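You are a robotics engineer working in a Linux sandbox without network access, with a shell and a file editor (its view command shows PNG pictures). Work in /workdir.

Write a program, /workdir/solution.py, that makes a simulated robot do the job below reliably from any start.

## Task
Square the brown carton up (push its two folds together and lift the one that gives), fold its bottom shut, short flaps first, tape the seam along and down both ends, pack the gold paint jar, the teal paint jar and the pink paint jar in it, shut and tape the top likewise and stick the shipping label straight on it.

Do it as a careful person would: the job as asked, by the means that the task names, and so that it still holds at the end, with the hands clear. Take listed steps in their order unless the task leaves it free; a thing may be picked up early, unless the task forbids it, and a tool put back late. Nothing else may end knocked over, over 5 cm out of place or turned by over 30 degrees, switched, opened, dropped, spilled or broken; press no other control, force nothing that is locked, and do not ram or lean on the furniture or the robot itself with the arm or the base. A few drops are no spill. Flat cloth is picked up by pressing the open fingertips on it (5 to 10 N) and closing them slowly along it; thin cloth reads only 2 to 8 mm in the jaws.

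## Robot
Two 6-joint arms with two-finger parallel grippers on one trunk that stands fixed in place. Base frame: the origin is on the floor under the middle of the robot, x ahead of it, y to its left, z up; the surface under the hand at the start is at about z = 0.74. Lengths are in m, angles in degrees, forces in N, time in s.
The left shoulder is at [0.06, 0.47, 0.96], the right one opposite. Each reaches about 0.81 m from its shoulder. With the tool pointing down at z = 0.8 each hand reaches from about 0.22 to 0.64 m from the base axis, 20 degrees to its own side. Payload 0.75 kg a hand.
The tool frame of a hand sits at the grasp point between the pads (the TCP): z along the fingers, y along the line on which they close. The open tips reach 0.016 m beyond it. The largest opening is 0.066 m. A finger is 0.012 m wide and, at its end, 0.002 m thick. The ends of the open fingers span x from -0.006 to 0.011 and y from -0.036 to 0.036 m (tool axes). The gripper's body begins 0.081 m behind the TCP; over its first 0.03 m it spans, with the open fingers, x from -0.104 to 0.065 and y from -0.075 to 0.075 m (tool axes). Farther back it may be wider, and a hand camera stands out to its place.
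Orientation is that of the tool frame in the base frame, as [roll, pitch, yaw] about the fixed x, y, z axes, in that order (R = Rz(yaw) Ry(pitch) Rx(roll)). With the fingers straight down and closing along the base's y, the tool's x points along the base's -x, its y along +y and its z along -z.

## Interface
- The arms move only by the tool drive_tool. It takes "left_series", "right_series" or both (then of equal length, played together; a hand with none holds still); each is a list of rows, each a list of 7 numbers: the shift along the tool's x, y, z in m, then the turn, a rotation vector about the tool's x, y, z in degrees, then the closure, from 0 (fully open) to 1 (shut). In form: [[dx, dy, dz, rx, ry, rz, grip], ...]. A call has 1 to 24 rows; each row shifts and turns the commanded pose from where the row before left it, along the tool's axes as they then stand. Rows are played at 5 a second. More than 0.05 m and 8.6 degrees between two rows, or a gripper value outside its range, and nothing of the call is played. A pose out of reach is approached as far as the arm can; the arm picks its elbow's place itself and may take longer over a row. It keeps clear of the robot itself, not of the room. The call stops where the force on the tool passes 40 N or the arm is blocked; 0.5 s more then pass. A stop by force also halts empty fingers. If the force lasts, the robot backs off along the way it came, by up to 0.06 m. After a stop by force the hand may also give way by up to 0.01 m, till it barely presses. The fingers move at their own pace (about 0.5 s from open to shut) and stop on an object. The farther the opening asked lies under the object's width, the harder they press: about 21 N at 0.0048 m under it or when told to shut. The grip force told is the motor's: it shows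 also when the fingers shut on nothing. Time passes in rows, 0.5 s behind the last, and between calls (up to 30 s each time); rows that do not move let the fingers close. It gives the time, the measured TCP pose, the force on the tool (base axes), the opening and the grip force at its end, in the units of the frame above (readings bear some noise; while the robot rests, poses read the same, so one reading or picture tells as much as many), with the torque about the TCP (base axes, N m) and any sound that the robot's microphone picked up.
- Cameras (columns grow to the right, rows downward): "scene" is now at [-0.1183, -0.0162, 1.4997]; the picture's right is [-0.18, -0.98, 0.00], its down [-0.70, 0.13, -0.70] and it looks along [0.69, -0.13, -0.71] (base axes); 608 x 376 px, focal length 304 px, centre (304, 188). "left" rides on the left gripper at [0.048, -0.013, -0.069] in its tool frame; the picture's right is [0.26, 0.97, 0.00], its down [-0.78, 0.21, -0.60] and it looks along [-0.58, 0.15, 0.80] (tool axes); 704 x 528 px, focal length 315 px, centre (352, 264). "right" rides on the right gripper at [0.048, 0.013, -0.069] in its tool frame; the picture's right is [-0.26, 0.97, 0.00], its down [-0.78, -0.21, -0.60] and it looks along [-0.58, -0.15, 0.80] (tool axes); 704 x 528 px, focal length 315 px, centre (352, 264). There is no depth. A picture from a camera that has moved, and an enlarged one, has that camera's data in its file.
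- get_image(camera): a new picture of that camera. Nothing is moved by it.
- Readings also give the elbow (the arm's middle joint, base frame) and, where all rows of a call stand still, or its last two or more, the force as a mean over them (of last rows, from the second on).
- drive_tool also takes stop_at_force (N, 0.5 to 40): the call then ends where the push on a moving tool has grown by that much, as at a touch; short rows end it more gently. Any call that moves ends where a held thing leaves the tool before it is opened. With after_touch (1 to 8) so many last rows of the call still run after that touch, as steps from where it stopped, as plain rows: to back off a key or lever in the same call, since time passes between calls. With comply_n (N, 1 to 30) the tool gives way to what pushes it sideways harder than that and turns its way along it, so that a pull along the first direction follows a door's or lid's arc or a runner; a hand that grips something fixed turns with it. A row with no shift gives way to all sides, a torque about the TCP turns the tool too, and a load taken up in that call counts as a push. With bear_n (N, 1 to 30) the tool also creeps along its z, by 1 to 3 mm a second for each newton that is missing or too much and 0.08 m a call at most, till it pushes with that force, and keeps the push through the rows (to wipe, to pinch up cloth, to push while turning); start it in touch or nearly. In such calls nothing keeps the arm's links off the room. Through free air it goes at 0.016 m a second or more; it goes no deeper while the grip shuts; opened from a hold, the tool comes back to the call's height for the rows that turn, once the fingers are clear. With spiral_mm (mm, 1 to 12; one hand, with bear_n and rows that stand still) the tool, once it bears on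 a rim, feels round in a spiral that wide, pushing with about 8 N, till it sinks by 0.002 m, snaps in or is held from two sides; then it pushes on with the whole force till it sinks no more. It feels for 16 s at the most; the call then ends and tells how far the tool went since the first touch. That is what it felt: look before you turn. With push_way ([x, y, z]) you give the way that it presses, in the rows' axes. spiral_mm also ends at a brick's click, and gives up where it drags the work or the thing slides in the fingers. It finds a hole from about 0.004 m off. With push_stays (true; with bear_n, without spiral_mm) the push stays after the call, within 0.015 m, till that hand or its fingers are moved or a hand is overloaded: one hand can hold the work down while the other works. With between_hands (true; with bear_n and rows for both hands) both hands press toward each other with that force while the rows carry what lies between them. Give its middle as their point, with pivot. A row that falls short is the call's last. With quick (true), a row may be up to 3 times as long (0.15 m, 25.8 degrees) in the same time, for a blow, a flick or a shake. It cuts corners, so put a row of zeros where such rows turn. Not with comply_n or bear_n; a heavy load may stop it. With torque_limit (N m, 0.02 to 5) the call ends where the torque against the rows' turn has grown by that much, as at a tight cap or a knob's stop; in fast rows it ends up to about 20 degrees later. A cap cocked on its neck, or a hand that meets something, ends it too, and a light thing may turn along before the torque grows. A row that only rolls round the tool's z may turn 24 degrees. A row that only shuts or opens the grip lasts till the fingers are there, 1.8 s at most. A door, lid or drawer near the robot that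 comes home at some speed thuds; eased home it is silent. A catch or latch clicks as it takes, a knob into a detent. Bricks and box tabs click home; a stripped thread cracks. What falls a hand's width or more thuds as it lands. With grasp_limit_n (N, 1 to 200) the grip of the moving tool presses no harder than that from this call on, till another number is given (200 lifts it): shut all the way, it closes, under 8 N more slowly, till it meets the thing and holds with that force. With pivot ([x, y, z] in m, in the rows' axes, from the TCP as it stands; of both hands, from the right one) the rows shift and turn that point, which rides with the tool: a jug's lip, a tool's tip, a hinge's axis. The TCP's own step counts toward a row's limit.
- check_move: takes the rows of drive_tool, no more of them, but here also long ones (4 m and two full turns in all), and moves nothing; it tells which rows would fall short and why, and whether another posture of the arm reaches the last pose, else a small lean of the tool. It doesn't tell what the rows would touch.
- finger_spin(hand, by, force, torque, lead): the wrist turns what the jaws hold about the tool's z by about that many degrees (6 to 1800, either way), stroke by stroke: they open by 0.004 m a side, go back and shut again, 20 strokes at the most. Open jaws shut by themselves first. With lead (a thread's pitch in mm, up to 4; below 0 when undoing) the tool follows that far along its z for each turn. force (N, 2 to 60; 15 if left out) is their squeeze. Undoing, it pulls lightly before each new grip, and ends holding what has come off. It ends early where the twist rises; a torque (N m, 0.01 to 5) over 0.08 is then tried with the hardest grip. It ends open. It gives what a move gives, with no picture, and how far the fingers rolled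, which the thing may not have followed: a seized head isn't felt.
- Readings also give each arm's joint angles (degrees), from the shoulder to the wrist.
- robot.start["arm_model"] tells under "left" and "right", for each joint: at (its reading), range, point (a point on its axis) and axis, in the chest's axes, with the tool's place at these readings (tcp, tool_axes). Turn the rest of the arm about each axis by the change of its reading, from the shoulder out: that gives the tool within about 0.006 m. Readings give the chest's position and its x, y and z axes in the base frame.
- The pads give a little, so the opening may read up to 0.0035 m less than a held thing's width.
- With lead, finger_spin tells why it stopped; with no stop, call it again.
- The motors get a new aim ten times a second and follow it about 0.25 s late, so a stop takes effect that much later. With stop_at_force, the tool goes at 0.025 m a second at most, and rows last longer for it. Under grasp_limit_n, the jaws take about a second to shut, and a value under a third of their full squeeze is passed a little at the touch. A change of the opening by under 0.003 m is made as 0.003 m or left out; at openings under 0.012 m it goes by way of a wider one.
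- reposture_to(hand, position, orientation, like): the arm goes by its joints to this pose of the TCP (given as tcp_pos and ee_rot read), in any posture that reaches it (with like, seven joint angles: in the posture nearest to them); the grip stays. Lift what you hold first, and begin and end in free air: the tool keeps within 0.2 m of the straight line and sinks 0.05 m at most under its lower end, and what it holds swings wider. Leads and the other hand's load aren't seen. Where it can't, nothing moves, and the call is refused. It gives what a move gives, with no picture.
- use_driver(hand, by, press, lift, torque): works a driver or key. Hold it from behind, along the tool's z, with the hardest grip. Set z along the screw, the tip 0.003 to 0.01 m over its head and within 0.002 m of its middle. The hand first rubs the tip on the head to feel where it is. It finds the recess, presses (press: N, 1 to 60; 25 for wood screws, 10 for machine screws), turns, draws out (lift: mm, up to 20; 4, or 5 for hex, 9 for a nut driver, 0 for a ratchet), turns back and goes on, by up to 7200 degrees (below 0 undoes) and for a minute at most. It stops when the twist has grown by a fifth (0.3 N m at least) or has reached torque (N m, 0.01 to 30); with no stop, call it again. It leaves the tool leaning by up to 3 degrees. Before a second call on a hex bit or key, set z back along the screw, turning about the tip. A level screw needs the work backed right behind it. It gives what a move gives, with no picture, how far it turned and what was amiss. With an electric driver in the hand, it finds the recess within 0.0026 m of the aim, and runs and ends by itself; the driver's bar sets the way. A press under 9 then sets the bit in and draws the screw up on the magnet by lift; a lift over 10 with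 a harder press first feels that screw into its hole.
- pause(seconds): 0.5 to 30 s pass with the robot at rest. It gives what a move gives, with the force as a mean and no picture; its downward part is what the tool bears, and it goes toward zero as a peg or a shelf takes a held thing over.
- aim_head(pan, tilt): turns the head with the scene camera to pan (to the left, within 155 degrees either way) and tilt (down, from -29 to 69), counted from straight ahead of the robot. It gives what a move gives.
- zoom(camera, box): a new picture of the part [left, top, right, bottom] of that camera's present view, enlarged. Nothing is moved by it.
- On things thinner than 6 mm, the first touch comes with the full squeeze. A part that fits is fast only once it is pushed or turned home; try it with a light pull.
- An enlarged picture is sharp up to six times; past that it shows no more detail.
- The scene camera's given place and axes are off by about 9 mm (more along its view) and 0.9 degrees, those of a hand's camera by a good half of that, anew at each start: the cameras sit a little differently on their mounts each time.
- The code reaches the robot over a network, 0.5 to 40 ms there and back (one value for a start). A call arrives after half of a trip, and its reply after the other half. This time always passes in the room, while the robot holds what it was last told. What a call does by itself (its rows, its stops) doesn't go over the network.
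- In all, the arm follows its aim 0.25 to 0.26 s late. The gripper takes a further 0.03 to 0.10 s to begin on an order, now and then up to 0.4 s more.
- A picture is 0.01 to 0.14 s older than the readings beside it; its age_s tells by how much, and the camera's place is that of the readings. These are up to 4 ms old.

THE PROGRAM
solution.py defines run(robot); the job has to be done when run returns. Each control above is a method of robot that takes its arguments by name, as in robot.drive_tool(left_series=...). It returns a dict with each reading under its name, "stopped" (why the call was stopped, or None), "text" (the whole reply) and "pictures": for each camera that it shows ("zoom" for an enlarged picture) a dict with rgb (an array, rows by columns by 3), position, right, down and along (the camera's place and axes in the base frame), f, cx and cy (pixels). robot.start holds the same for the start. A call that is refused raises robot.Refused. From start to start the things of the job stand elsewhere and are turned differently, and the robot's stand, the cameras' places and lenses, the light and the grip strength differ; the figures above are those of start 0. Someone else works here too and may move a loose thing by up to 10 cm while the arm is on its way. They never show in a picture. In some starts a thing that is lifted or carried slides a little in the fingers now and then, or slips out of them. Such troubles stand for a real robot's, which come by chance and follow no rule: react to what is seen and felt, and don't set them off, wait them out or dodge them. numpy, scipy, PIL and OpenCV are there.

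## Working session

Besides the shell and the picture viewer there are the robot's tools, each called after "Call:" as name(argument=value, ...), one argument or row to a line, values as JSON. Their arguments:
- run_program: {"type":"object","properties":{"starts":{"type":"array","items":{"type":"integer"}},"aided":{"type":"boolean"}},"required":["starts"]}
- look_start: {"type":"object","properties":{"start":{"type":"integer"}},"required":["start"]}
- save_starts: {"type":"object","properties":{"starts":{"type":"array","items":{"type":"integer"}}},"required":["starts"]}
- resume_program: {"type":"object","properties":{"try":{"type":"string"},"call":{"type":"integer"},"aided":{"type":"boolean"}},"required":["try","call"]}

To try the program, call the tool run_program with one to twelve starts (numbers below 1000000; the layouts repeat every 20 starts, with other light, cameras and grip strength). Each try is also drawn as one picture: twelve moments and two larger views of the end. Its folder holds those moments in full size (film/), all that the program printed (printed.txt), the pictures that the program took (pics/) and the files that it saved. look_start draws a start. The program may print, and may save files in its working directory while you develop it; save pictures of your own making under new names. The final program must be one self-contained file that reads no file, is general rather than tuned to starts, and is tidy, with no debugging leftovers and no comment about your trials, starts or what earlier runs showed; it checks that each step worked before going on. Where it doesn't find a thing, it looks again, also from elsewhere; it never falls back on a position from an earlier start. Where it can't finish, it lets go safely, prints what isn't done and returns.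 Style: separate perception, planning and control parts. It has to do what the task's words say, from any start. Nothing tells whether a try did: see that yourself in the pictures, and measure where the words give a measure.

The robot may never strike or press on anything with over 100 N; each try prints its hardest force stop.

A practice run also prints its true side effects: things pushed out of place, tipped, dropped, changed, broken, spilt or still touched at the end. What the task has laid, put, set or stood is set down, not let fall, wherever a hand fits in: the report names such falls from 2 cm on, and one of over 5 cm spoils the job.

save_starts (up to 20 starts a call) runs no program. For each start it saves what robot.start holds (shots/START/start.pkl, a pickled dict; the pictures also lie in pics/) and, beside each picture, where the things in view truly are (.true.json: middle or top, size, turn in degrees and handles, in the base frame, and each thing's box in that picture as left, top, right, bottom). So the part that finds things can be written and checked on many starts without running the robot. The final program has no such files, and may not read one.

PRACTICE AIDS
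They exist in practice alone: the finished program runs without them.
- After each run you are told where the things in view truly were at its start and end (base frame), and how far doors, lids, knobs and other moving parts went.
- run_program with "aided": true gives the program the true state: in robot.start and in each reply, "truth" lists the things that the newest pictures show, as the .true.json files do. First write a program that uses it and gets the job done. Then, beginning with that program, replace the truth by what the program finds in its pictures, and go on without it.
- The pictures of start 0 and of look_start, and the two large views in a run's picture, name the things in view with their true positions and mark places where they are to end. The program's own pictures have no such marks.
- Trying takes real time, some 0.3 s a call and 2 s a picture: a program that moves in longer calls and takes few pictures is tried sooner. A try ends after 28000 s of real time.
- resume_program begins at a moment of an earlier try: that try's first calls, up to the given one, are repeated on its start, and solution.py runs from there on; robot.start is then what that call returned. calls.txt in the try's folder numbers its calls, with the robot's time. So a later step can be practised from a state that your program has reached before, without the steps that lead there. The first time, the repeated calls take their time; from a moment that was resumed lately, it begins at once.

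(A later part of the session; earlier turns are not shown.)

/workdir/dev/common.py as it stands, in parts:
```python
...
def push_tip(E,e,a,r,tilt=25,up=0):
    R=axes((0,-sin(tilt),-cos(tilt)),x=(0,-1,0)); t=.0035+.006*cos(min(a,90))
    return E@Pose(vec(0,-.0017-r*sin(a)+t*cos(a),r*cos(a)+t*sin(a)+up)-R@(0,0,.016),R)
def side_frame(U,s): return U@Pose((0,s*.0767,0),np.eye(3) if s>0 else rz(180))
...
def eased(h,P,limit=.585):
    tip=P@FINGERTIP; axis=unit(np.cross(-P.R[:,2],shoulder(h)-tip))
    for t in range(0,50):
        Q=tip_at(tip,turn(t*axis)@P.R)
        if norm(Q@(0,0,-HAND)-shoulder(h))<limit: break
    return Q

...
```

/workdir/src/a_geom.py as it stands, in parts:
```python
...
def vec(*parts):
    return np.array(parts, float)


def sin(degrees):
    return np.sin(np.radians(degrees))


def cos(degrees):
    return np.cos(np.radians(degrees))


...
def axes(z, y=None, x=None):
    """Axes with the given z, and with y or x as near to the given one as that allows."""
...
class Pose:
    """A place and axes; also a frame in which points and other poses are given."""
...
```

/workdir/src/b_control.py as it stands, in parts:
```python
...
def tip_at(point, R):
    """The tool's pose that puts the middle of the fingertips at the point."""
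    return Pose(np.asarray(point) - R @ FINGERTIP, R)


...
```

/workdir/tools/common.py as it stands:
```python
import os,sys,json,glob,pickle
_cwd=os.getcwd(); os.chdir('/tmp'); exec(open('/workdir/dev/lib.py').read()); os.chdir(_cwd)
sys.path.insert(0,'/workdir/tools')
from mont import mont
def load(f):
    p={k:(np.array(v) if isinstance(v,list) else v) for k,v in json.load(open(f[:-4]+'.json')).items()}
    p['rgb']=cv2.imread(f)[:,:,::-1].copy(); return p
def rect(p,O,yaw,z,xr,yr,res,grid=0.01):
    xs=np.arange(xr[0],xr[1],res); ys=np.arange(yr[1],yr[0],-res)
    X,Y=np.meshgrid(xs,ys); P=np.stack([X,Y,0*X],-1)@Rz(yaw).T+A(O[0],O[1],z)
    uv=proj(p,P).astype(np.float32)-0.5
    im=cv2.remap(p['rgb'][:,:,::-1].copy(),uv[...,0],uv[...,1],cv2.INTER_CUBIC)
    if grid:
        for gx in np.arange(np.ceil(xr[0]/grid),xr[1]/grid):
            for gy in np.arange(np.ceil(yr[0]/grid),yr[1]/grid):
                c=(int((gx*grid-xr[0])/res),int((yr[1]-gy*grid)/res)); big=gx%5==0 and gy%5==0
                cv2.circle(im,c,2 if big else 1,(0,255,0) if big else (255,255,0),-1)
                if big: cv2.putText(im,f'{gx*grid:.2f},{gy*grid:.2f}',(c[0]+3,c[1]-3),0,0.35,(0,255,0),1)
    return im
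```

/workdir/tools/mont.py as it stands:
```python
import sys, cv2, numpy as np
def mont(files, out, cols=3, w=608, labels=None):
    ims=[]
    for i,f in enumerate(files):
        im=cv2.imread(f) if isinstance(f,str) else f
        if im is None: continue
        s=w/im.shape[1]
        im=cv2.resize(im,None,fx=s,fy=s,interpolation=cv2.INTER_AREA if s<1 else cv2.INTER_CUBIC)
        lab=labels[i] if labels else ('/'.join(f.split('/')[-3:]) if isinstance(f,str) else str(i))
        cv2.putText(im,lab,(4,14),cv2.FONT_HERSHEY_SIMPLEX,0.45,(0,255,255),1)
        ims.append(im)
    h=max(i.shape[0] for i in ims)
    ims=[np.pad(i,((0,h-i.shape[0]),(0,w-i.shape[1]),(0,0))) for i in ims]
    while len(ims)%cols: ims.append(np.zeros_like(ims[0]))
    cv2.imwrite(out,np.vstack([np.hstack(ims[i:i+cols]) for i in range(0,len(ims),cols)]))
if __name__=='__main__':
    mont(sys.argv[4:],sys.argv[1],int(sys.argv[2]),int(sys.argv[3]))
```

```bash
cd /workdir && cat dev/common.py && echo ------------- && cat dev/x.py
```

```text
TABLE=0.74
DOWN=axes((0,0,-1),y=(0,1,0))
def flat_frame(d):
    t=d.spy.T['brown carton']; return Pose((*t['centre'][:2],TABLE),rz(t['yaw']+90))
def lean(side,tilt): return axes((0,-side*sin(tilt),-cos(tilt)),x=(-1,0,0))
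def feel_table(c,poses):
    z={}
    for dz in (.004,0,-.004,-.008,-.012,-.016,-.02):
        W={h:P.shifted(0,0,dz) for h,P in poses.items() if h not in z}
        if not W: break
        c.move(**W,step=.005)
        for h in W:
            if c.pose(h).p[2]-c.want(h).p[2]>.0032: z[h]=c.pose(h).p[2]-poses[h].p[2]
    return z
def aimed(azimuth,tilt): return rz(azimuth)@ry(-tilt)@DOWN
def move_jar(d,name,xy,hand='left',az=None,tilt=0):
    c=d.c; p=np.array(d.spy.T[name+' paint jar']['centre']); p[2]=.785; q=vec(*xy,.786)
    a=lambda p:atan(*(p-shoulder(hand))[1::-1]) if az is None else az
    P,Q=Pose(p,aimed(a(p),tilt)),Pose(q,aimed(a(q),tilt))
    c.move(**{hand:[OPEN,P.shifted(0,0,.09),P,SHUT,P.shifted(0,0,.09),Q.shifted(0,0,.09),Q,OPEN,Q.shifted(0,0,.1)]})
    log('jar',name,d.spy.T[name+' paint jar'])
def truth_carton(d,fresh=True):
    """carton frame K (u to the left wall, v front->back, w bottom->top), fold angle"""
    T={n[13:]:t for n,t in (d.spy.fresh if fresh else d.spy.T).items() if n.startswith('brown carton') and 'inside' not in n}
    th=[t['now'] if n!='back wall' else 180-t['now'] for n,t in T.items() if n.endswith('wall')]; th=th[0] if th else d.v.get('theta',90)
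    s=.15*vec(-cos(th),sin(th),0); n=vec(sin(th),cos(th),0); h=.00175
    mid={'front':-s/2-(0,h,0),'back':s/2+(0,h,0),'left':vec(.11,0,0)+h*n,'right':vec(-.11,0,0)-h*n}; a=[]; b=[]
    for name,t in T.items():
        w=name.split()
        if not w: a.append(mid['front']); b.append(t['centre'])
        elif w[-1]=='wall': a.append(mid[w[0]]); b.append(t['centre'])
        elif w[-1]=='flap': a.append(mid[w[0]]+vec(0,0,(.048 if w[0] in('front','back') else .044)*(1 if w[1]=='top' else -1))); b.append(t['pivot'])
    a,b=np.array(a),np.array(b); R=Rotation.align_vectors(b-b.mean(0),a-a.mean(0))[0].as_matrix(); K=Pose(b.mean(0)-R@a.mean(0),R)
    d.v['theta']=th
    return K,th,np.abs(K@a-b).max()
def show(d,tag=''):
    K,th,res=truth_carton(d); d.spy.carton(f'{tag} K={K.p} u={np.round(K.R[:,0],2)} w={np.round(K.R[:,2],2)} res={res:.4f} |'); return K
def fresh_dev(robot,shut=HANDS,aim=(-5,50)):
    d=Dev(robot)
    for h in shut: d.c.arms[h].grip=SHUT
    d.aim(*aim); return d
def go(c,hand,pose,path=()):
    log('rooms',hand,[round(joint_room(hand,pose,*path,flipped=f)) for f in (False,True)],np.round(posture_for(hand,pose,*path))); c.reposture(hand,pose,*path)
def hug(d,K,K2,half,squeeze=.008,beta=42,top=.16,centre=(0,0,0),axis=0,tag='hug'):
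    """carry the carton from K to K2 between the open fingertips"""
    c=d.c; a=np.eye(3)[axis]*np.sign(K.R[1,axis]); dirn=unit(-K.R[2]-K2.R[2]); dirn=unit(dirn-a*(a@dirn))
    def hand(h,C,gap,up=0):
        s=SIDE[h]; R=axes(-s*a*cos(beta)+dirn*sin(beta),x=dirn+s*a)
        return (C@Pose(vec(*centre)+s*a*(half+gap)-R@(-.006,0,.016),R)).shifted(0,0,up)
    mid=[K.toward(K2,t) for t in np.linspace(0,1,7)]
    path=[K.shifted(0,0,.02)]+[Pose((*P.p[:2],TABLE+.02+np.abs(P.R[2])@(.1135,.0785,.123)),P.R) for P in mid[1:-1]]+[K2.shifted(0,0,.02),K2]
    for h in HANDS: go(c,h,hand(h,K,.04,.1),[hand(h,C,0) for C in path])
    show(d,'above'); c.move(**{h:[OPEN,hand(h,K,.04)] for h in HANDS}); show(d,'gap 40'); c.move(**{h:hand(h,K,.015) for h in HANDS}); c.settle(*HANDS); show(d,'gap 15'); d.zoom(K.p,.25)
    for g in (0,-squeeze/2,-squeeze):
        c.move(**{h:hand(h,K,g) for h in HANDS},step=.005); show(d,f'{tag} gap {g}')
    d.zoom(K.p,.25)
    for i,C in enumerate(path):
        c.move(**{h:hand(h,C,-squeeze) for h in HANDS},step=.012,swing=5); K_=show(d,f'{tag} {i}'); log('      off',np.round((K_.p-C.p)*1000),np.round(turn_of(K_.R@C.R.T)))
        if norm(turn_of(K_.R@C.R.T))>25: d.zoom(K.p,.25); raise Trouble('lost')
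    c.move(**{h:[hand(h,K2,0),hand(h,K2,.04)] for h in HANDS},step=.008); show(d,f'RES {tag} released')
    c.move(**{h:hand(h,K2,.05,.12) for h in HANDS})
def flap_grip(h,C,back=0,out=0,phi=42,end=-1,deep=.018):
    """pinch on the short flap at the carton's end (-1 bottom), coming from the side that is up while it lies"""
    sg=np.sign(C.R[1,0]); side=sg*SIDE[h]; z=vec(0,-sin(phi),-end*cos(phi))
    return C@Pose((side*.1117,0,end*.044),turn((0,end*side*out,0)))@Pose(vec(0,0,end*(.075-deep))-back*z,axes(z,y=(sg,0,0)))
def park(c,h):
    p=c.want(h)
    c.move(**{h:Pose((*p.p[:2],max(p.p[2],1.02)),p.R)}); c.reposture(h,Pose((.33,SIDE[h]*.3,1.05),DOWN))
def tumble_pinch(d,K,K2,out=25):
    c=d.c
    mid=[K.toward(K2,t) for t in np.linspace(0,1,7)]
    path=[Pose((*P.p[:2],TABLE+.024+np.abs(P.R[2])@(.1135,.0785,.123)),P.R) for P in mid[1:]]+[K2.shifted(0,0,.008)]
    for h in HANDS: go(c,h,flap_grip(h,K,.08,8),[flap_grip(h,C,0,out) for C in [K]+path])
    c.move(**{h:[OPEN,flap_grip(h,K,.04,8)] for h in HANDS}); c.settle(*HANDS)
    c.move(**{h:flap_grip(h,K,0,8) for h in HANDS},step=.01); show(d,'in')
    c.move(**{h:[closure(.02),flap_grip(h,K,0,out)] for h in HANDS},step=.006); show(d,'splayed')
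    c.move(left=SHUT,right=SHUT); show(d,'shut')
    for i,C in enumerate(path):
        c.move(**{h:flap_grip(h,C,0,out) for h in HANDS},step=.012,swing=5); K_=show(d,f'tumble {i}'); log('      off',np.round((K_.p-C.p)*1000),np.round(turn_of(K_.R@C.R.T)))
        if norm(turn_of(K_.R@C.R.T))>25: d.zoom(K.p,.25); raise Trouble('lost')
    d.zoom(K2.p,.25)
    c.move(left=OPEN,right=OPEN); show(d,'RES open')
    c.move(**{h:[flap_grip(h,K2,0,10),flap_grip(h,K2,.06,10)] for h in HANDS},step=.015)
def rim_frame(K,end=-1,near=0):
    """origin: middle of the rim, x along the seam (the way nearest to the azimuth given), z up"""
    x=K.R[:,0]*np.sign(K.R[:,0]@rz(near)[:,0]); return Pose(K@(0,0,end*.048),axes(end*K.R[:,2],x=x))
def long_grip(h,U,out=0,back=0,along=0,phi=0,deep=.02,shear=0,tilt=None):
    s=SIDE[h]; z=vec(sin(phi),0,-cos(phi)); tilt=out if tilt is None else tilt
    edge=Pose((along+s*.075*sin(shear),s*(.075*cos(shear)+.0017),0),rx(-s*out))@Pose((0,0,.075),rx(-s*(tilt-out)))
    return U@edge@Pose(vec(0,0,-deep)-back*z,axes(z,y=(0,1,0)))
def take_long(d,h,U,out,tilt,path=(),**k):
    c=d.c; G=lambda o,back=0:long_grip(h,U,o,back,tilt=tilt,**k)
    go(c,h,G(out,.065),path); c.move(**{h:[OPEN,G(out,.045)]}); c.settle(h); c.move(**{h:[G(out),SHUT]},step=.01); show(d,f'{h} pinched w={c.opening(h)}')
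def shear_of(d,U):
    K,th,_=truth_carton(d); return (th-90)*np.sign(K.R[:,0]@U.R[:,0])*np.sign(K.R[:,1]@U.R[:,1])
def short_tip(U,e,a,r,y=.025,tilt=15,h='right',up=0):
    s=SIDE[h]; R=axes((.33,-s*sin(tilt),-cos(tilt)),y=(0,1,0)); t=.0035+.006*abs(cos(min(a,90)))
    return U@tip_at((e*(.11-r*sin(a)+t*cos(a)),-s*y,-.004+r*cos(a)+t*sin(a)+up),R)
def end_frame(V,e,shear=0):
    """frame on the hinge of a short flap: y outward, z up; V: rim frame whose y is normal to the short walls"""
    return V@Pose((e*.11*sin(shear),e*(.11*cos(shear)+.0017),-.004),np.eye(3) if e>0 else rz(180))
def wall_frame(d,end=-1):
    K,th,_=truth_carton(d); n=K.R@vec(sin(th),cos(th),0); n*=np.sign(n[1]); u=K.R[:,0]*np.sign(K.R[:,0]@n)
    V=Pose(K@(0,0,end*.048),axes(UP,y=n)); return V,atan(u@V.R[:,0],u@V.R[:,1])
def edge_grip(E,e,out=0,back=0,tilt=None,deep=.02):
    tilt=out if tilt is None else tilt
    return E@Pose((0,0,0),rx(-out))@Pose((0,0,.075),rx(out-tilt))@Pose((0,0,back-deep),axes(-UP,y=(0,e,0)))
def push_tip(E,e,a,r,tilt=25,up=0):
    R=axes((0,-sin(tilt),-cos(tilt)),x=(0,-1,0)); t=.0035+.006*cos(min(a,90))
    return E@Pose(vec(0,-.0017-r*sin(a)+t*cos(a),r*cos(a)+t*sin(a)+up)-R@(0,0,.016),R)
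def side_frame(U,s): return U@Pose((0,s*.0767,0),np.eye(3) if s>0 else rz(180))
def crimp_pose(E,e,y,z,tilt=12,v=.018):
    """E: hinge frame (y outward); the D405 side (+x of the rim frame) is raised"""
    R=axes((e*sin(tilt),0,-cos(tilt)),y=(0,e,0)); return E@tip_at((e*v,y,z),R)
def hold_pose(U,u,z,tilt=35,v=0):
    return tip_at(U@(u,v,z),aimed(U.yaw-35,tilt))
GRIP_IN_GUN=Pose((-.2015,.0315,-.008),axes((sin(30),0,-cos(30)),y=(0,1,0)))
def gun_frame(d):
    g=d.spy.T['red tape gun']; return Pose(g['centre'],rz(g['yaw']))@Pose((.1415,-.0505,0))
G0=np.column_stack([(0,0,-1),(1,0,0),(0,-1,0)])
def gun_at(U,u,z,lean,v=0): return U@Pose((u,v,z),ry(-lean)@G0)@GRIP_IN_GUN
def show_gun(d,U):
    g=d.spy.fresh.get('red tape gun'); log('      gun',g and {k:v for k,v in g.items() if k not in('name','box')})
def eased(h,P,limit=.585):
    tip=P@FINGERTIP; axis=unit(np.cross(-P.R[:,2],shoulder(h)-tip))
    for t in range(0,50):
        Q=tip_at(tip,turn(t*axis)@P.R)
        if norm(Q@(0,0,-HAND)-shoulder(h))<limit: break
    return Q

def gun_hover(P): return Pose(P.p+(0,0,.06),P.R@ry(-7)) if (P.R@ry(-7))[2,2]>P.R[2,2] else Pose(P.p+(0,0,.06),P.R@ry(7))
def take_gun(d):
    c=d.c; d.aim(-55,50); P=gun_frame(d)@GRIP_IN_GUN; d.v['P']=(P.p,P.R); H=gun_hover(P)
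    go(c,'right',P.shifted(0,0,.22)); c.move(right=OPEN); go(c,'right',H,[P]); c.move(right=H.toward(P,.15)); c.settle('right'); c.move(right=[P,SHUT,SHUT],step=.015)
    c.move(right=H.shifted(0,0,.02),step=.02); show_gun(d,None); c.glide('right',P.shifted(0,0,.25)); show_gun(d,None); log(c.reading['right_joint angles'])
def gun_tell(d,tag):
    show(d,tag); g=d.spy.fresh.get('red tape gun'); log('   >>',[t for n,t in d.spy.fresh.items() if 'tape' in n and 'gun' not in n], g and [g[k] for k in('centre','yaw','tilt','handles')])
PITCH=35
GRIP_IN_GUN=Pose((-.197,.0315,-.006),axes((sin(PITCH),0,-cos(PITCH)),y=(0,-1,0)))
def gun_plan(G):
    p=G@GRIP_IN_GUN.p; az=atan(*(p-shoulder('right'))[1::-1]); yaw=max(G.yaw,az+16)
    def at(a,dyaw=0,up=0):
        R=rz(yaw+dyaw)@ry(a); foot=R@(vec(.012,.0315,-.029)-GRIP_IN_GUN.p)
        return Pose((*p[:2],TABLE-foot[2]+up),R@GRIP_IN_GUN.R)
    down=[at(0,up=.065),at(0)]
    rise=[at(a,a*.5,-.002) for a in (10,20,30,40,50,58)]
    return down,rise,[at(58,29,.1)]+[at(58,t,.16) for t in (60,90,120,150)]
def take_gun(d):
    c=d.c; d.aim(-55,50); G=gun_frame(d); d.v['G']=(G.p,G.R); down,rise,spin=gun_plan(G)
    go(c,'right',Pose(down[0].p+(0,0,.16),aimed(0,10))); c.move(right=OPEN); c.glide('right',down[0].shifted(0,0,.04),*down,*rise); log('   >>',c.reading['right_joint angles'])
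    c.move(right=down[0].toward(down[1],.15)); c.settle('right'); c.move(right=[down[1],SHUT,SHUT],step=.015); gun_tell(d,'gripped'); d.zoom(G.p-(.12,0,0),.2)
    c.move(right=rise[:3],step=.015); gun_tell(d,'30'); c.move(right=rise[3:],step=.015); gun_tell(d,'58'); d.zoom(G.p-(.12,0,-.05),.2)
    c.move(right=spin,step=.025,swing=7); gun_tell(d,'spun')
def gun_tell(d,tag):
    g=d.spy.fresh.get('red tape gun')
    if not g: return log('   >>',tag,'no gun')
    Gm=d.c.pose('right')@GRIP_IN_GUN.inverse(); I=Gm.inverse(); a,b=I@g['centre'],I@g['handles'][0]; e=a-b
    log('   >>',tag,'gun in hand: handle off',np.round((b-(-.2345,.0335,0))*1000),'pitch',round(atan(-e[2],e[0]),1),'pry',round(atan(e[1],e[0])-10.4,1))

def true_grip(d):
    g=d.spy.fresh['red tape gun']; Gm=d.c.pose('right')@GRIP_IN_GUN.inverse(); I=Gm.inverse(); a,b=I@g['centre'],I@g['handles'][0]; e=a-b
    R=ry(atan(-e[2],e[0]))@rz(atan(e[1],norm(e[::2]))-10); return Pose((a+b)/2-R@(-.188,.042,0),R).inverse()@GRIP_IN_GUN
def gun_at(U,u,z,lean,v=0,grip=GRIP_IN_GUN,yaw=0): return U@Pose((u,v,z),rz(yaw)@ry(-lean)@G0)@grip
def roller_true(d,U):
    if 'red tape gun' not in d.spy.fresh: return
    G=U.inverse()@d.c.pose('right')@true_grip(d).inverse(); n=G.R[:,0]; return f"roller {np.round(G.p*1000)} lean {atan(n[0],-n[2]):.0f} side {atan(n[1],norm(n[::2])):.0f}"
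def grip_at(p,x=-.197,z=-.006): return Pose((x,.0315,z),axes((sin(p),0,-cos(p)),y=(0,-1,0)))
GRIP_IN_GUN=grip_at(61)
def gun_plan(G):
    g=grip_at(35); p=G@g.p; az=atan(*(p-shoulder('right'))[1::-1]); yaw=max(G.yaw,az+16)
    def at(a,dyaw=0,up=0,tool=None):
        R=rz(yaw+dyaw)@ry(a); foot=R@(vec(.012,.0315,-.029)-g.p)
        return Pose((*p[:2],TABLE-foot[2]+up),rz(yaw+dyaw)@ry(a-26 if tool is None else tool)@g.R)
    return [at(0,up=.065,tool=0),at(0,tool=0)],[at(a,a*.5,tool=0) for a in (10,20,30,34)],[at(50,35,.05),at(65,70,.1),at(65,100,.14),at(65,130,.14)]
def take_gun(d):
    c=d.c; d.aim(-55,50); G=gun_frame(d); d.v['G']=(G.p,G.R); down,rise,spin=gun_plan(G); d.aim(-25,50)
    go(c,'right',Pose(down[0].p+(0,0,.16),aimed(0,10))); c.move(right=OPEN); c.glide('right',down[0].shifted(0,0,.04),*down,*rise)
    c.move(right=down[0].toward(down[1],.15)); c.settle('right'); c.move(right=[down[1],SHUT,SHUT],step=.015); c.move(right=[SHUT,SHUT],grasp_limit_n=9); gun_tell(d,'gripped')
    c.move(right=rise[:2],step=.015); gun_tell(d,'20'); c.move(right=rise[2:],step=.015); gun_tell(d,'34'); d.zoom(G.p-(.12,0,-.07),.2)
    c.move(right=[SHUT,SHUT],grasp_limit_n=200); c.move(right=spin,step=.025,swing=7); gun_tell(d,'spun')
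def fold_longs(d,U,u0=-.045):
    c=d.c; RL=aimed(U.yaw-12,32)
    def L(a,r=.052,up=0):
        t=.0035+.002*cos(min(a,90))+(.075-r)*.4*max(0,cos(min(a*1.6,90)))
        return tip_at(side_frame(U@Pose((u0,0,0)),1)@(0,-.0017-r*sin(a)+t*cos(a),r*cos(a)+t*sin(a)+up),RL)
    def T(a,r=.045,tilt=45,u=u0+.016,**k): return eased('right',push_tip(side_frame(U@Pose((u,0,0)),-1),-1,a,r,tilt=tilt,**k))
    go(c,'left',L(-30,.07,up=.03),[L(90)]); go(c,'right',T(-30,.07,up=.03),[T(90)])
    c.move(left=[SHUT,L(-22,.055)],right=[SHUT,T(-25,.055)]); c.settle(*HANDS)
    lead=lambda P,a:P.shifted(U.R@vec(0,-.008*cos(a),-.005*sin(a)))
    for As in ((0,15,30,45,60),(75,90)):
        c.move(left=[lead(L(a),a) for a in As],right=[T(a) for a in As],step=.006); show(d,f'flap {As}')
    c.move(left=L(90,up=-.008),right=T(90,up=-.012),step=.006); show(d,'pressed')
    H=lambda v,z,u=u0:tip_at(U@(u,v,z),RL)
    c.move(left=[closure(.02),H(.018,-.004),closure(.04),H(.008,-.004),closure(.05),H(0,-.004)],step=.006); show(d,'left over seam')
    c.move(left=Pose((*c.pose('left').p[:2],H(0,-.013).p[2]),RL),step=.006); d.zoom(U.p,.22)
    c.move(right=[T(90,up=.01),T(30,.07,up=.03),T(0,.1,up=.06)]); return show(d,'RES left holds')
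-------------
def run(robot):
    d=Dev(robot,'/workdir/runs/051_start10/st_crimped.pkl'); c=d.c
    park(c,'left'); park(c,'right')
    K=show(d,'start'); U=rim_frame(K,near=-90); U2=Pose((.365,-.11,U.p[2]),rz(-35))
    G=lambda h,U,out,back=0:long_grip(h,U,out,back)
    take_long(d,'right',U,0,6,[G('right',U.toward(U2,t),6) for t in (0,.5,1)])
    c.move(right=[G('right',U.toward(U2,t).shifted(0,0,.012),6) for t in np.linspace(0,1,4)]+[G('right',U2,3)],step=.015)
    c.move(right=[OPEN,G('right',U2,3,.06)],step=.015); K=show(d,'released'); d.save('yawed')
    U=rim_frame(K,near=-45) if robot.start['text'] else U2
    K=fold_longs(d,U); d.save('held'); U=rim_frame(K,near=-45) if robot.start['text'] else U2
    take_gun(d); G=lambda u,z,l:gun_at(U,u,z,l,grip=GRIP_IN_GUN)
    c.glide('right',G(.18,.03,-25),G(.15,-.04,-25)); gun_tell(d,'over'); d.aim(-15,45)
    c.move(right=G(.16,-.03,-25),step=.02,swing=4); c.settle('right'); gun_tell(d,'behind'); d.zoom(U@(.15,0,.1),.25); d.pic('right'); d.pic('left'); d.save('gun')
    if not robot.start['text']: c.move(right=[G(*p) for p in ((.1,-.04,-30),(.1,.02,-25),(.04,.01,0),(-.1,.01,52),(-.11,-.04,55),(-.12,-.04,15))])
```

```bash
cd /workdir && ls runs | tail -15 && ls runs/063_start10 runs/063_start10/pics | head -40; cat tools/dry.py tools/m.sh tools/b.sh; cat dev/opening.py dev/run.py
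```

```text
049_start10
050_start10
051_start10
052_start10
053_start10
054_start10
055_start10
056_start10
057_start10
058_start10
059_start10
060_start10
061_start10
062_start10
063_start10
runs/063_start10:
calls.txt
film
film.png
log.txt
pics
printed.txt
solution.py

runs/063_start10/pics:
242_left.json
242_left.png
"""dry.py [state.pkl]: runs solution.py on a kinematic stub (static truth); prints low joint rooms"""
import sys,os,pickle,runpy,numpy as np
from scipy.spatial.transform import Rotation as Ro
os.makedirs('/tmp/dry',exist_ok=True); os.chdir('/tmp/dry')
S=runpy.run_path('/workdir/solution.py'); Pose=S['Pose']; wrap=S['wrap']; JR=S['JOINT_RANGE']
def near(h,P,j0):
    j=S['joints_for'](h,S['within_reach'](h,P))
    return min((j0+wrap(o-j0) for o in (j,S['flip_wrist'](j))),key=lambda o:np.linalg.norm(o-j0))
class Fake:
    class Refused(Exception): pass
    def __init__(s,st):
        s.T=list(st['T'].values()); s.P={h:Pose(*st['arms'][h]['want']) for h in S['HANDS']}; s.g={h:st['arms'][h]['grip'] for h in s.P}; s.n=0
        s.j={h:np.array(st['j'][h]) if 'j' in st else S['posture_for'](h,s.P[h]) for h in s.P}
        s.view=dict(st['view'],rgb=np.zeros((376,608,3),np.uint8)); s.start=s.r()
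    def r(s):
        o=dict(time_s=0,stopped=None,text='',truth=s.T,pictures={k:s.view for k in('scene','left','right','zoom')})
        for h,P in s.P.items(): o.update({h+'_joint angles':list(np.insert(s.j[h],2,0)),h+'_tcp_pos':list(P.p),h+'_ee_rot':list(Ro.from_matrix(P.R).as_euler('xyz',degrees=True)),h+'_ft_force':[0,0,0],h+'_ft_torque':[0,0,0],h+'_width':max(.004,.066*(1-s.g[h])),h+'_gripper_force':20*s.g[h]})
        return o
    def __getattr__(s,name):
        def f(**k):
            s.n+=1
            if name=='drive_tool':
                for h in s.P:
                    room=180; far=0
                    for r in k.get(h+'_series',[]):
                        s.P[h]=s.P[h]@Pose(r[:3],S['turn'](r[3:6])); s.g[h]=r[6]; s.j[h]=near(h,s.P[h],s.j[h])
                        room=min(room,np.minimum(s.j[h]-JR[:,0],JR[:,1]-s.j[h]).min()); far=max(far,S['norm'](S['within_reach'](h,s.P[h]).p-s.P[h].p))
                    if room<10 or far>0 or s.j[h][2]<30: print('call',s.n,h,'room',round(room),'far',round(far,3),np.round(s.P[h].p,3),np.round(s.j[h]))
            if name=='reposture_to':
                s.P[k['hand']]=Pose(k['position'],Ro.from_euler('xyz',k['orientation'],degrees=True).as_matrix()); s.j[k['hand']]=np.delete(k['like'],2)
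            return s.r()
        return f
import re
st=sys.argv[1] if len(sys.argv)>1 else re.findall(r"Dev\(robot,'([^']+)'",open('/workdir/solution.py').read())[-1]
R=Fake(pickle.load(open(st,'rb'))); S['run'](R); print('dry ok',R.n,'calls')
#!/bin/bash
# m.sh n cols width : montage of the last n pictures of the last run + condensed log
cd /workdir; R=$(ls -d runs/* | tail -1); python3 tools/mont.py v/a.png ${2:-3} ${3:-480} $(ls $R/pics/*.png | tail -${1:-6})
grep -E "${4:-#|TRUTH|saved|!!|>>}" $R/log.txt | sed -E 's/C\[.*tilt[0-9]+//; s/res=[0-9.]+//; s/ bw=[0-9]+//; s/ rw=[0-9]+//; s/ +/ /g; s/TRUTH //; s/ [lrbf][tb]f=-?[0-3]\b//g; s/ room=[0-9]{2}//; s/ t=[0-9.]+//; s/\[ /[/g' | cut -c1-200
#!/bin/bash
cd /workdir; cat src/a_geom.py src/b_control.py src/z_dev.py dev/common.py ${1:-dev/x.py} > solution.py; python3 -m py_compile solution.py
def open_tube(d,tl=36,tr=33):
    c=d.c; F=flat_frame(d); RL,RR=lean(1,tl),lean(-1,tr); x0=-.005
    L=lambda y,z:F@tip_at((x0,y,z),RL); R=lambda y,z:F@tip_at((x0,y,z),RR)
    c.reposture('left',L(.128,.06)); c.reposture('right',R(-.278,.06))
    c.move(left=[SHUT,L(.128,.04),L(.128,.016)],right=[SHUT,R(-.278,.04),R(-.278,.016)])
    z=feel_table(c,{'left':L(.128,0.008),'right':R(-.278,0.008)}); zl,zr=z['left']+.008,z['right']+.008
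    tips=lambda:[F.inverse()@(c.pose(h)@FINGERTIP)-(0,0,z) for h,z in (('left',zl),('right',zr))]
    span=lambda:norm(np.subtract(*tips()))
    push=lambda:-(F.R.T@c.reading['right_ft_force'])[1]
    def note(tag): a,b=tips(); d.spy.carton(f'{tag} L={a[1:]} R={b[1:]} dist={norm(a-b):.4f} push={push():.0f}')
    c.move(left=L(.128,zl+.001),right=R(-.278,zr+.008),step=.005)
    c.move(left=L(.11,zl-.0005),step=.005)
    bias=0; y=-.262
    for h,limit in ((.007,22),(.0083,22),(.0058,22),(.0075,28),(.009,28),(.006,28)):
        for k in range(4):
            c.move(right=[R(y-.012,zr+h+bias+.004),R(y-.012,zr+h+bias)],step=.005)
            c.move(right=R(y+.006,zr+h+bias),step=.005); note(f'RES touch {h}')
            err=tips()[1][2]-h
            if abs(err)<.0005: break
            bias-=.7*err
        z0=zr+h+bias; flat=span(); yy=y+.01
        c.move(right=R(yy,z0+.015),step=.005)
        while push()<limit-2 and yy<y+.05:
            yy+=np.clip((limit-push())/2000,.002,.006); c.move(right=R(yy,z0+.015),step=.004); note('RES push')
        flat=span(); lead=yy-y
        arc=lambda th,push,inward=0:R(y+.15-(.15-inward)*cos(th)+push,z0+(.15-inward)*sin(th))
        c.move(right=[arc(14,lead-.001),arc(23,lead-.006)],step=.008); note(f'RES arc 23 gain={flat-span():.4f}')
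        if flat-span()>.003: break
        c.move(right=[arc(14,lead-.006),arc(4,.004),R(y-.012,z0+.004)],step=.008); note('RES down')
    else: raise Trouble('no give')
    c.move(right=[arc(32,.5*lead),arc(45,.007),arc(58,.005,.002)],step=.008); note('arc 58')
    for th,inw in ((66,.005),(74,.008),(83,.009)):
        c.move(right=arc(th,.004,inw),step=.008); note(f'arc {th}')
    c.move(right=[arc(th,.002,.005) for th in (75,67,59,51,43)]+[arc(35,-.006,.003)],step=.006); note('RES released')
    c.move(left=[L(.135,zl+.004),L(.15,zl+.03),L(.24,.2)],right=[arc(35,-.05),arc(35,-.08).shifted(0,0,.12)],step=.02); note('RES away')
def overbend(d,tops=(112,122,130),phi=50):
    c=d.c; K,th0,_=truth_carton(d)
    B=K@(vec(-.11,0,0)-.075*vec(-cos(th0),sin(th0),0))
    def grip(th,back=0,lift=0):
        s,n=vec(-cos(th),sin(th),0),vec(sin(th),cos(th),0); z=cos(phi)*vec(0,0,1)-sin(phi)*s
        return Pose(B+K.R@(.095*s-.00175*n+(0,lift,-.119+.014)-back*z),K.R@axes(z,y=n))
    log('room',[round(joint_room('right',grip(t))) for t in (th0,70,90,110,130)])
    c.reposture('right',grip(th0,.09)); c.move(right=[closure(.05),grip(th0,.04)]); c.settle('right'); show(d,'before')
    d.pic('right')
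    c.move(right=grip(th0),step=.01); show(d,'in'); d.pic('right'); c.move(right=SHUT); show(d,'shut')
    now=th0
    for top in tops:
        for th in list(np.arange(now+12,top,12))+[top]:
            c.move(right=grip(th,0,.002),step=.008,swing=4); show(d,f'cmd {th:.0f}')
        if top==tops[-1]: d.zoom(K.p,.25)
        c.move(right=[grip(t,0,.002) for t in np.linspace(top,90,6)[1:]],step=.008,swing=4); show(d,'cmd 90')
        c.move(right=[grip(90),OPEN]); show(d,f'RES open after {top}'); c.call('pause',seconds=3); show(d,'RES later'); now=90
        if top!=tops[-1]: c.move(right=SHUT)
    c.move(right=grip(90,.1)); show(d,'RES out'); d.zoom(K.p,.25)
def run(robot):
    d=Dev(robot,'/workdir/runs/026_start10/st_clear.pkl'); c=d.c
    d.aim(-5,50)
    open_tube(d); d.save('opened'); d.zoom(flat_frame(d).p,.25)
    overbend(d); d.save('square')
```

View /workdir/start0/pics/000_scene.png

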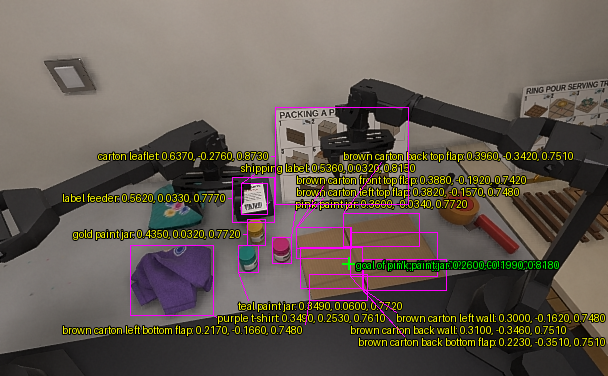

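```bash
cd /workdir && python3 - <<'E'
import re
s=open('dev/common.py').read()
s+='''
def flap_tip(E,a,r,tilt=45,up=0):
    """closed fingers, closing axis upright, behind the flap"""
    R=axes((0,-sin(tilt),-cos(tilt)),x=(1,0,0)); t=.0035+.002*cos(min(a,90))
    return E@tip_at(vec(0,-.0017-r*sin(a)+t*cos(a),r*cos(a)+t*sin(a)+up),R)
'''
s=s.replace("return eased('right',push_tip(side_frame(U@Pose((u,0,0)),-1),-1,a,r,tilt=tilt,**k))","return flap_tip(side_frame(U@Pose((u,0,0)),-1),a,r,tilt=tilt,**k)")
open('dev/common.py','w').write(s)
s=open('dev/x.py').read()
s=s.replace("G(.18,.03,-25),G(.15,-.04,-25)","G(.18,.03,-10),G(.15,-.04,-10)").replace("G(.16,-.03,-25)","G(.16,-.03,-10)").replace("(.1,-.04,-30),(.1,.02,-25)","(.1,-.04,-10),(.1,.02,-10)")
open('dev/x.py','w').write(s)
E
tools/b.sh && python3 tools/dry.py; grep rooms /tmp/dry/log.txt
```

```text
call 44 right room 25 far 0.0 [ 0.571 -0.243  1.121] [ 15.  37.  27.  26.  98. -30.]
dry ok 54 calls
rooms right [23, -6] [ 62.  36.  43.  -5.  99. 150.]
rooms left [38, 1] [56. 20. 77. -6. 51. 11.]
rooms right [42, 3] [ 50. -26. 136.   8.  25.  80.]
rooms right [61, -4] [  7.  -1. 106.  -1.  65.   7.]
```

Call:
resume_program(
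  try="051_start10",
  call=148,
  aided=true,
)

```text
start 10: the program ran to its end; ended at 406 s after 45 calls; force stops 0; side effects: order carton back bottom is still touched; order carton front bottom is still touched; order gun is still touched; picture: runs/064_start10/film.png
truly, at the start (base frame, m): brown carton middle [0.402, 0.021, 0.742], turned -88.0 degrees; gold paint jar middle [0.402, 0.213, 0.772], turned -104.0 degrees; brown carton inside top [0.36, 0.02, 0.818], turned -88.0 degrees; teal paint jar middle [0.441, 0.288, 0.772], turned -21.0 degrees; pink paint jar middle [0.544, 0.166, 0.772], turned 41.0 degrees; shipping label middle [0.601, 0.278, 0.815], turned -87.0 degrees; brown carton back bottom flap middle [0.32, -0.131, 0.751], turned to 0.0 degrees (shut 90.0, open 0.0); brown carton back wall middle [0.406, -0.129, 0.751], turned to 178.0 degrees (shut 90.0, open 0.0); brown carton front bottom flap middle [0.316, 0.019, 0.742], turned to 0.0 degrees (shut 90.0, open 0.0); brown carton left bottom flap middle [0.319, 0.054, 0.748], turned to 0.0 degrees (shut 90.0, open 0.0); brown carton left wall middle [0.401, 0.056, 0.748], turned to 2.0 degrees (shut 90.0, open 0.0); brown carton back top flap middle [0.492, -0.127, 0.751], turned to 0.0 degrees (shut 90.0, open 0.0); brown carton front top flap middle [0.488, 0.023, 0.742], turned to 0.0 degrees (shut 90.0, open 0.0); brown carton left top flap middle [0.484, 0.058, 0.748], turned to 0.0 degrees (shut 90.0, open 0.0); purple t-shirt middle [0.449, 0.453, 0.761], its own corners (two of the hem, then the upper outer ends) [[0.406, 0.445, 0.745], [0.392, 0.472, 0.742], [0.435, 0.408, 0.741], [0.392, 0.527, 0.741]], the middle of its top edge [0.488, 0.442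, 0.746], 27% lying open; label feeder middle [0.627, 0.279, 0.777], turned -87.0 degrees
truly, at the end (base frame, m): brown carton middle [0.336, -0.179, 0.864], turned -36.0 degrees; gold paint jar middle [0.337, 0.337, 0.772], turned -93.0 degrees; brown carton inside top [0.38, -0.117, 0.906], turned -36.0 degrees; teal paint jar middle [0.502, 0.326, 0.772], turned -21.0 degrees; pink paint jar middle [0.554, 0.181, 0.772], turned 31.0 degrees; shipping label middle [0.601, 0.278, 0.815], turned -87.0 degrees; brown carton left bottom flap middle [0.322, -0.077, 0.908], turned to 90.1 degrees (shut 90.0, open 0.0); brown carton front bottom flap middle [0.358, -0.148, 0.912], turned to 90.3 degrees (shut 90.0, open 0.0); brown carton back bottom flap middle [0.407, -0.089, 0.913], turned to 88.1 degrees (shut 90.0, open 0.0); red tape gun middle [0.56, -0.268, 1.011], turned -159.0 degrees; brown carton left wall middle [0.292, -0.053, 0.864], turned to 87.9 degrees (shut 90.0, open 0.0); brown carton back wall middle [0.429, -0.058, 0.864], turned to 92.1 degrees (shut 90.0, open 0.0); brown carton right bottom flap middle [0.443, -0.16, 0.908], turned to 90.0 degrees (shut 90.0, open 0.0); brown carton left top flap middle [0.292, -0.054, 0.781], turned to 1.0 degrees (shut 90.0, open 0.0); brown carton front top flap middle [0.338, -0.177, 0.778], turned to 5.0 degrees (shut 90.0, open 0.0); brown carton right wall middle [0.473, -0.184, 0.864], turned to 87.9 degrees (shut 90.0, open 0.0)
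truly, parts that move: brown carton back bottom flap turns from 90 (shut) to 0 (open) degrees: 0 at the start, -1.4 to 89.5 on the way, 88.1 at the end; brown carton back wall turns from 90 (shut) to 0 (open) degrees: 178 at the start, 92 to 178 on the way, 92.1 at the end; brown carton front bottom flap turns from 90 (shut) to 0 (open) degrees: 0 at the start, -2.8 to 90.3 on the way, 90.3 at the end; brown carton left bottom flap turns from 90 (shut) to 0 (open) degrees: 0 at the start, 0 to 96.4 on the way, 90.1 at the end; brown carton left wall turns from 90 (shut) to 0 (open) degrees: 2 at the start, 2 to 88 on the way, 87.9 at the end; brown carton back top flap turns from 90 (shut) to 0 (open) degrees: 0 at the start, -3.1 to 3.6 on the way, -2.1 at the end; brown carton front top flap turns from 90 (shut) to 0 (open) degrees: 0 at the start, -2 to 6.1 on the way, 5 at the end; brown carton left top flap turns from 90 (shut) to 0 (open) degrees: 0 at the start, 0 to 1 on the way, 1 at the end
```

```bash
cd /workdir && tools/m.sh 6 3 480 'TRUTH|saved|!!|>>' ; tail -8 runs/064_start10/log.txt | cut -c1-160
```

```text
 start K=[0.4001 -0.0099 0.864 ] u=[-0.02 1. -0. ] w=[0. -0. -1.] | lbf=96 lw=87 rbf=97
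 right pinched w=0.0025 K=[0.4089 -0.0105 0.8685] u=[-0.01 1. 0. ] w=[0.06 0. -1. ] | lbf=93 lw=87 rbf=93
 released K=[0.3807 -0.1119 0.864 ] u=[-0.82 0.58 -0. ] w=[-0. -0. -1.] | lbf=89 lw=87 rbf=89
=== saved yawed at call 157
 flap (0, 15, 30, 45, 60) K=[0.3875 -0.1092 0.864 ] u=[-0.82 0.57 0. ] w=[0. 0. -1.] | bbf=63 btf=4 fbf=49 lbf=89 lw=87 rbf=89
 flap (75, 90) K=[0.386 -0.1101 0.8642] u=[-0.82 0.58 -0. ] w=[0. -0. -1.] | bbf=87 fbf=79 lbf=89 lw=88 rbf=90
 pressed K=[0.3858 -0.1112 0.864 ] u=[-0.81 0.58 -0. ] w=[0. 0. -1.] | bbf=90 fbf=90 lbf=90 lw=88 rbf=90
 left over seam K=[0.3824 -0.1162 0.864 ] u=[-0.81 0.58 -0. ] w=[0. 0. -1.] | bbf=86 fbf=90 ftf=4 lbf=90 lw=88 rbf=90
 RES left holds K=[0.381 -0.1188 0.8639] u=[-0.81 0.58 0. ] w=[0. 0. -1.] | bbf=88 fbf=90 ftf=6 lbf=90 lw=88 rbf=90
=== saved held at call 167
 >> gripped gun in hand: handle off [-2. 5. -17.] pitch -25.8 pry -0.8
 >> 20 gun in hand: handle off [0. 2. -5.] pitch -11.3 pry 0.1
 >> 34 gun in hand: handle off [1. 2. -4.] pitch -11.2 pry -0.2
 >> spun gun in hand: handle off [3. -1. -1.] pitch -10.9 pry 0.1
 >> over gun in hand: handle off [5. -4. -4.] pitch -13.1 pry 1.1
 >> behind gun in hand: handle off [5. -4. -3.] pitch -12.7 pry 1.6
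=== saved gun at call 193
   >> spun gun in hand: handle off [ 3. -1. -1.] pitch -10.9 pry 0.1
#185 t=401.3 r p=[ 0.578 -0.26   1.117] e=[ -5  -3 -13] r=[0 0 0] F=[9 0 5] w=0.022 g=22 room=-99
   >> over gun in hand: handle off [ 5. -4. -4.] pitch -13.1 pry 1.1
#188 t=404.1 r p=[ 0.568 -0.247  1.062] e=[ 1 -1 -8] r=[-1  1  0] F=[22  6  2] w=0.022 g=22 room=41
#189 t=404.8 r p=[ 0.567 -0.245  1.067] e=[ 0  0 -4] r=[0 1 0] F=[  0   0 -10] w=0.022 g=21 room=41
#190 t=405.7 r p=[ 0.567 -0.245  1.072] e=[0 0 1] r=[0 0 0] F=[ 0  0 -9] w=0.022 g=21 room=41
   >> behind gun in hand: handle off [ 5. -4. -3.] pitch -12.7 pry 1.6
=== saved gun at call 193
```

View /workdir/v/a.png

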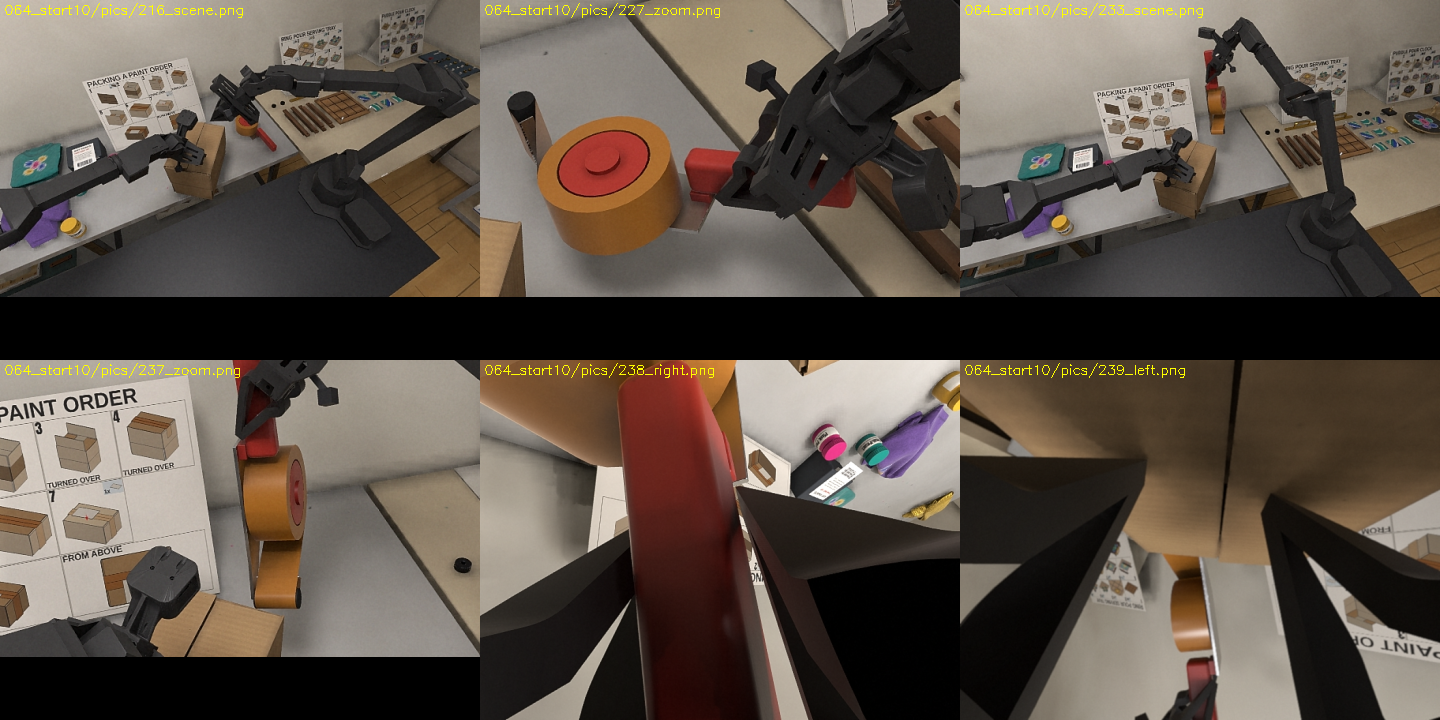

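```bash
cd /workdir; sed -n '/^def run/,$p' runs/061_start10/solution.py; grep -E "#|>>" runs/064_start10/log.txt | sed -n 9,22p | cut -c1-140
```

```text
def run(robot):
    d=Dev(robot,'/workdir/runs/057_start10/st_gun.pkl'); c=d.c
    K=show(d,'start'); U=rim_frame(K,near=-45); g=true_grip(d) if robot.start['text'] else GRIP_IN_GUN
    def to(*pts,step=.005,z=None):
        c.move(right=[gun_at(U,*p,grip=g) for p in pts],step=step,swing=3); log('   >>',pts[-1],roller_true(d,U))
        if z is not None: d.zoom(U@(z,0,.0),.14); show(d)
    to((.14,-.036,-38),step=.02); to((.13,-.036,-38),(.098,-.036,-38)); to((.098,.010,-36)); to((.105,.016,-33),(.10,.010,-28),step=.003); to((.08,.008,-20),(.04,.008,0),z=.08)
    RS=U.R@rx(-33)@aimed(0,15); S=lambda z,u=-.01:tip_at(U@(u,.055,z),RS)
    L=c.want('left'); c.move(left=[L.shifted(0,0,.02),L.shifted(0,0,.04),SHUT,S(.035,-.03),S(.02)],step=.01); show(d,'left up')
    c.move(left=S(-.014),step=.006); show(d,'left down')
    to((0,.008,15),(-.05,.008,35),(-.1,.008,52),step=.008,z=-.04); d.save('topend')
    to((-.115,.008,55),(-.118,.002,55),(-.108,-.006,55),step=.003); to((-.105,-.04,55),z=-.08); d.save('down')
    for l,u in ((45,-.11),(35,-.115),(25,-.12),(15,-.125)): to((u,-.045,l))
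    d.zoom(U@(-.08,0,.0),.14)
    to((-.16,-.055,15),z=-.08); to((-.18,.03,25),step=.01,z=-.08); d.save('taped')
#161 t=352.6 l p=[ 0.364 -0.053  0.958] e=[9 5 6] r=[ 0 -1  1] F=[-3 15  3] w=0.0 g=17 room=38
#161 t=352.6 r p=[ 0.332 -0.138  0.953] e=[ 2 -1  3] r=[0 0 0] F=[ -8 -11   5] w=0.0 g=17 room=50
#162 t=354.5 l p=[ 0.359 -0.06   0.932] e=[7 2 7] r=[-1 -1  0] F=[ 4 -1  9] w=0.0 g=16 room=36
#162 t=354.5 r p=[ 0.336 -0.129  0.933] e=[1 1 6] r=[ 1 -1  0] F=[ 2 -2  9] w=0.0 g=16 room=49
#163 t=355.9 l p=[ 0.358 -0.06   0.929] e=[5 2 7] r=[-1 -1  0] F=[4 0 8] w=0.0 g=17 room=36
#163 t=355.9 r p=[ 0.338 -0.127  0.925] e=[ 3  3 10] r=[ 1 -1  0] F=[ 1 -2  9] w=0.0 g=17 room=49
#164 t=358.8 l p=[ 0.347 -0.078  0.93 ] e=[7 3 7] r=[ 0 -1  1] F=[-3 16  3] w=0.0508 g=1 room=34
#165 t=359.9 l p=[ 0.347 -0.081  0.929] e=[ 0 -2 15] r=[-2  0  0] F=[-2  0 15] w=0.05 g=0 room=33
#167 t=363.4 r p=[ 0.305 -0.173  1.083] e=[-1 -1  0] r=[0 0 0] F=[ 0  1 -7] w=0.0 g=16 room=60
#173 t=369.2 r p=[ 0.433 -0.429  0.984] e=[-2  1 -4] r=[0 1 0] F=[-3  0 -4] w=0.066 g=0 room=61
#174 t=374.5 r p=[ 0.444 -0.39   0.914] e=[0 0 0] r=[0 0 0] F=[2 0 5] w=0.066 g=0 room=54
#175 t=378.6 r p=[ 0.435 -0.428  0.867] e=[ 0  2 -1] r=[0 0 0] F=[3 0 2] w=0.066 g=0 room=41
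#176 t=380.6 r p=[ 0.436 -0.43   0.818] e=[1 0 0] r=[0 0 0] F=[3 1 3] w=0.066 g=0 room=40
#177 t=383.4 r p=[ 0.438 -0.431  0.762] e=[ 3 -1 -1] r=[0 0 0] F=[-4 -1  4] w=0.0222 g=22 room=37
```

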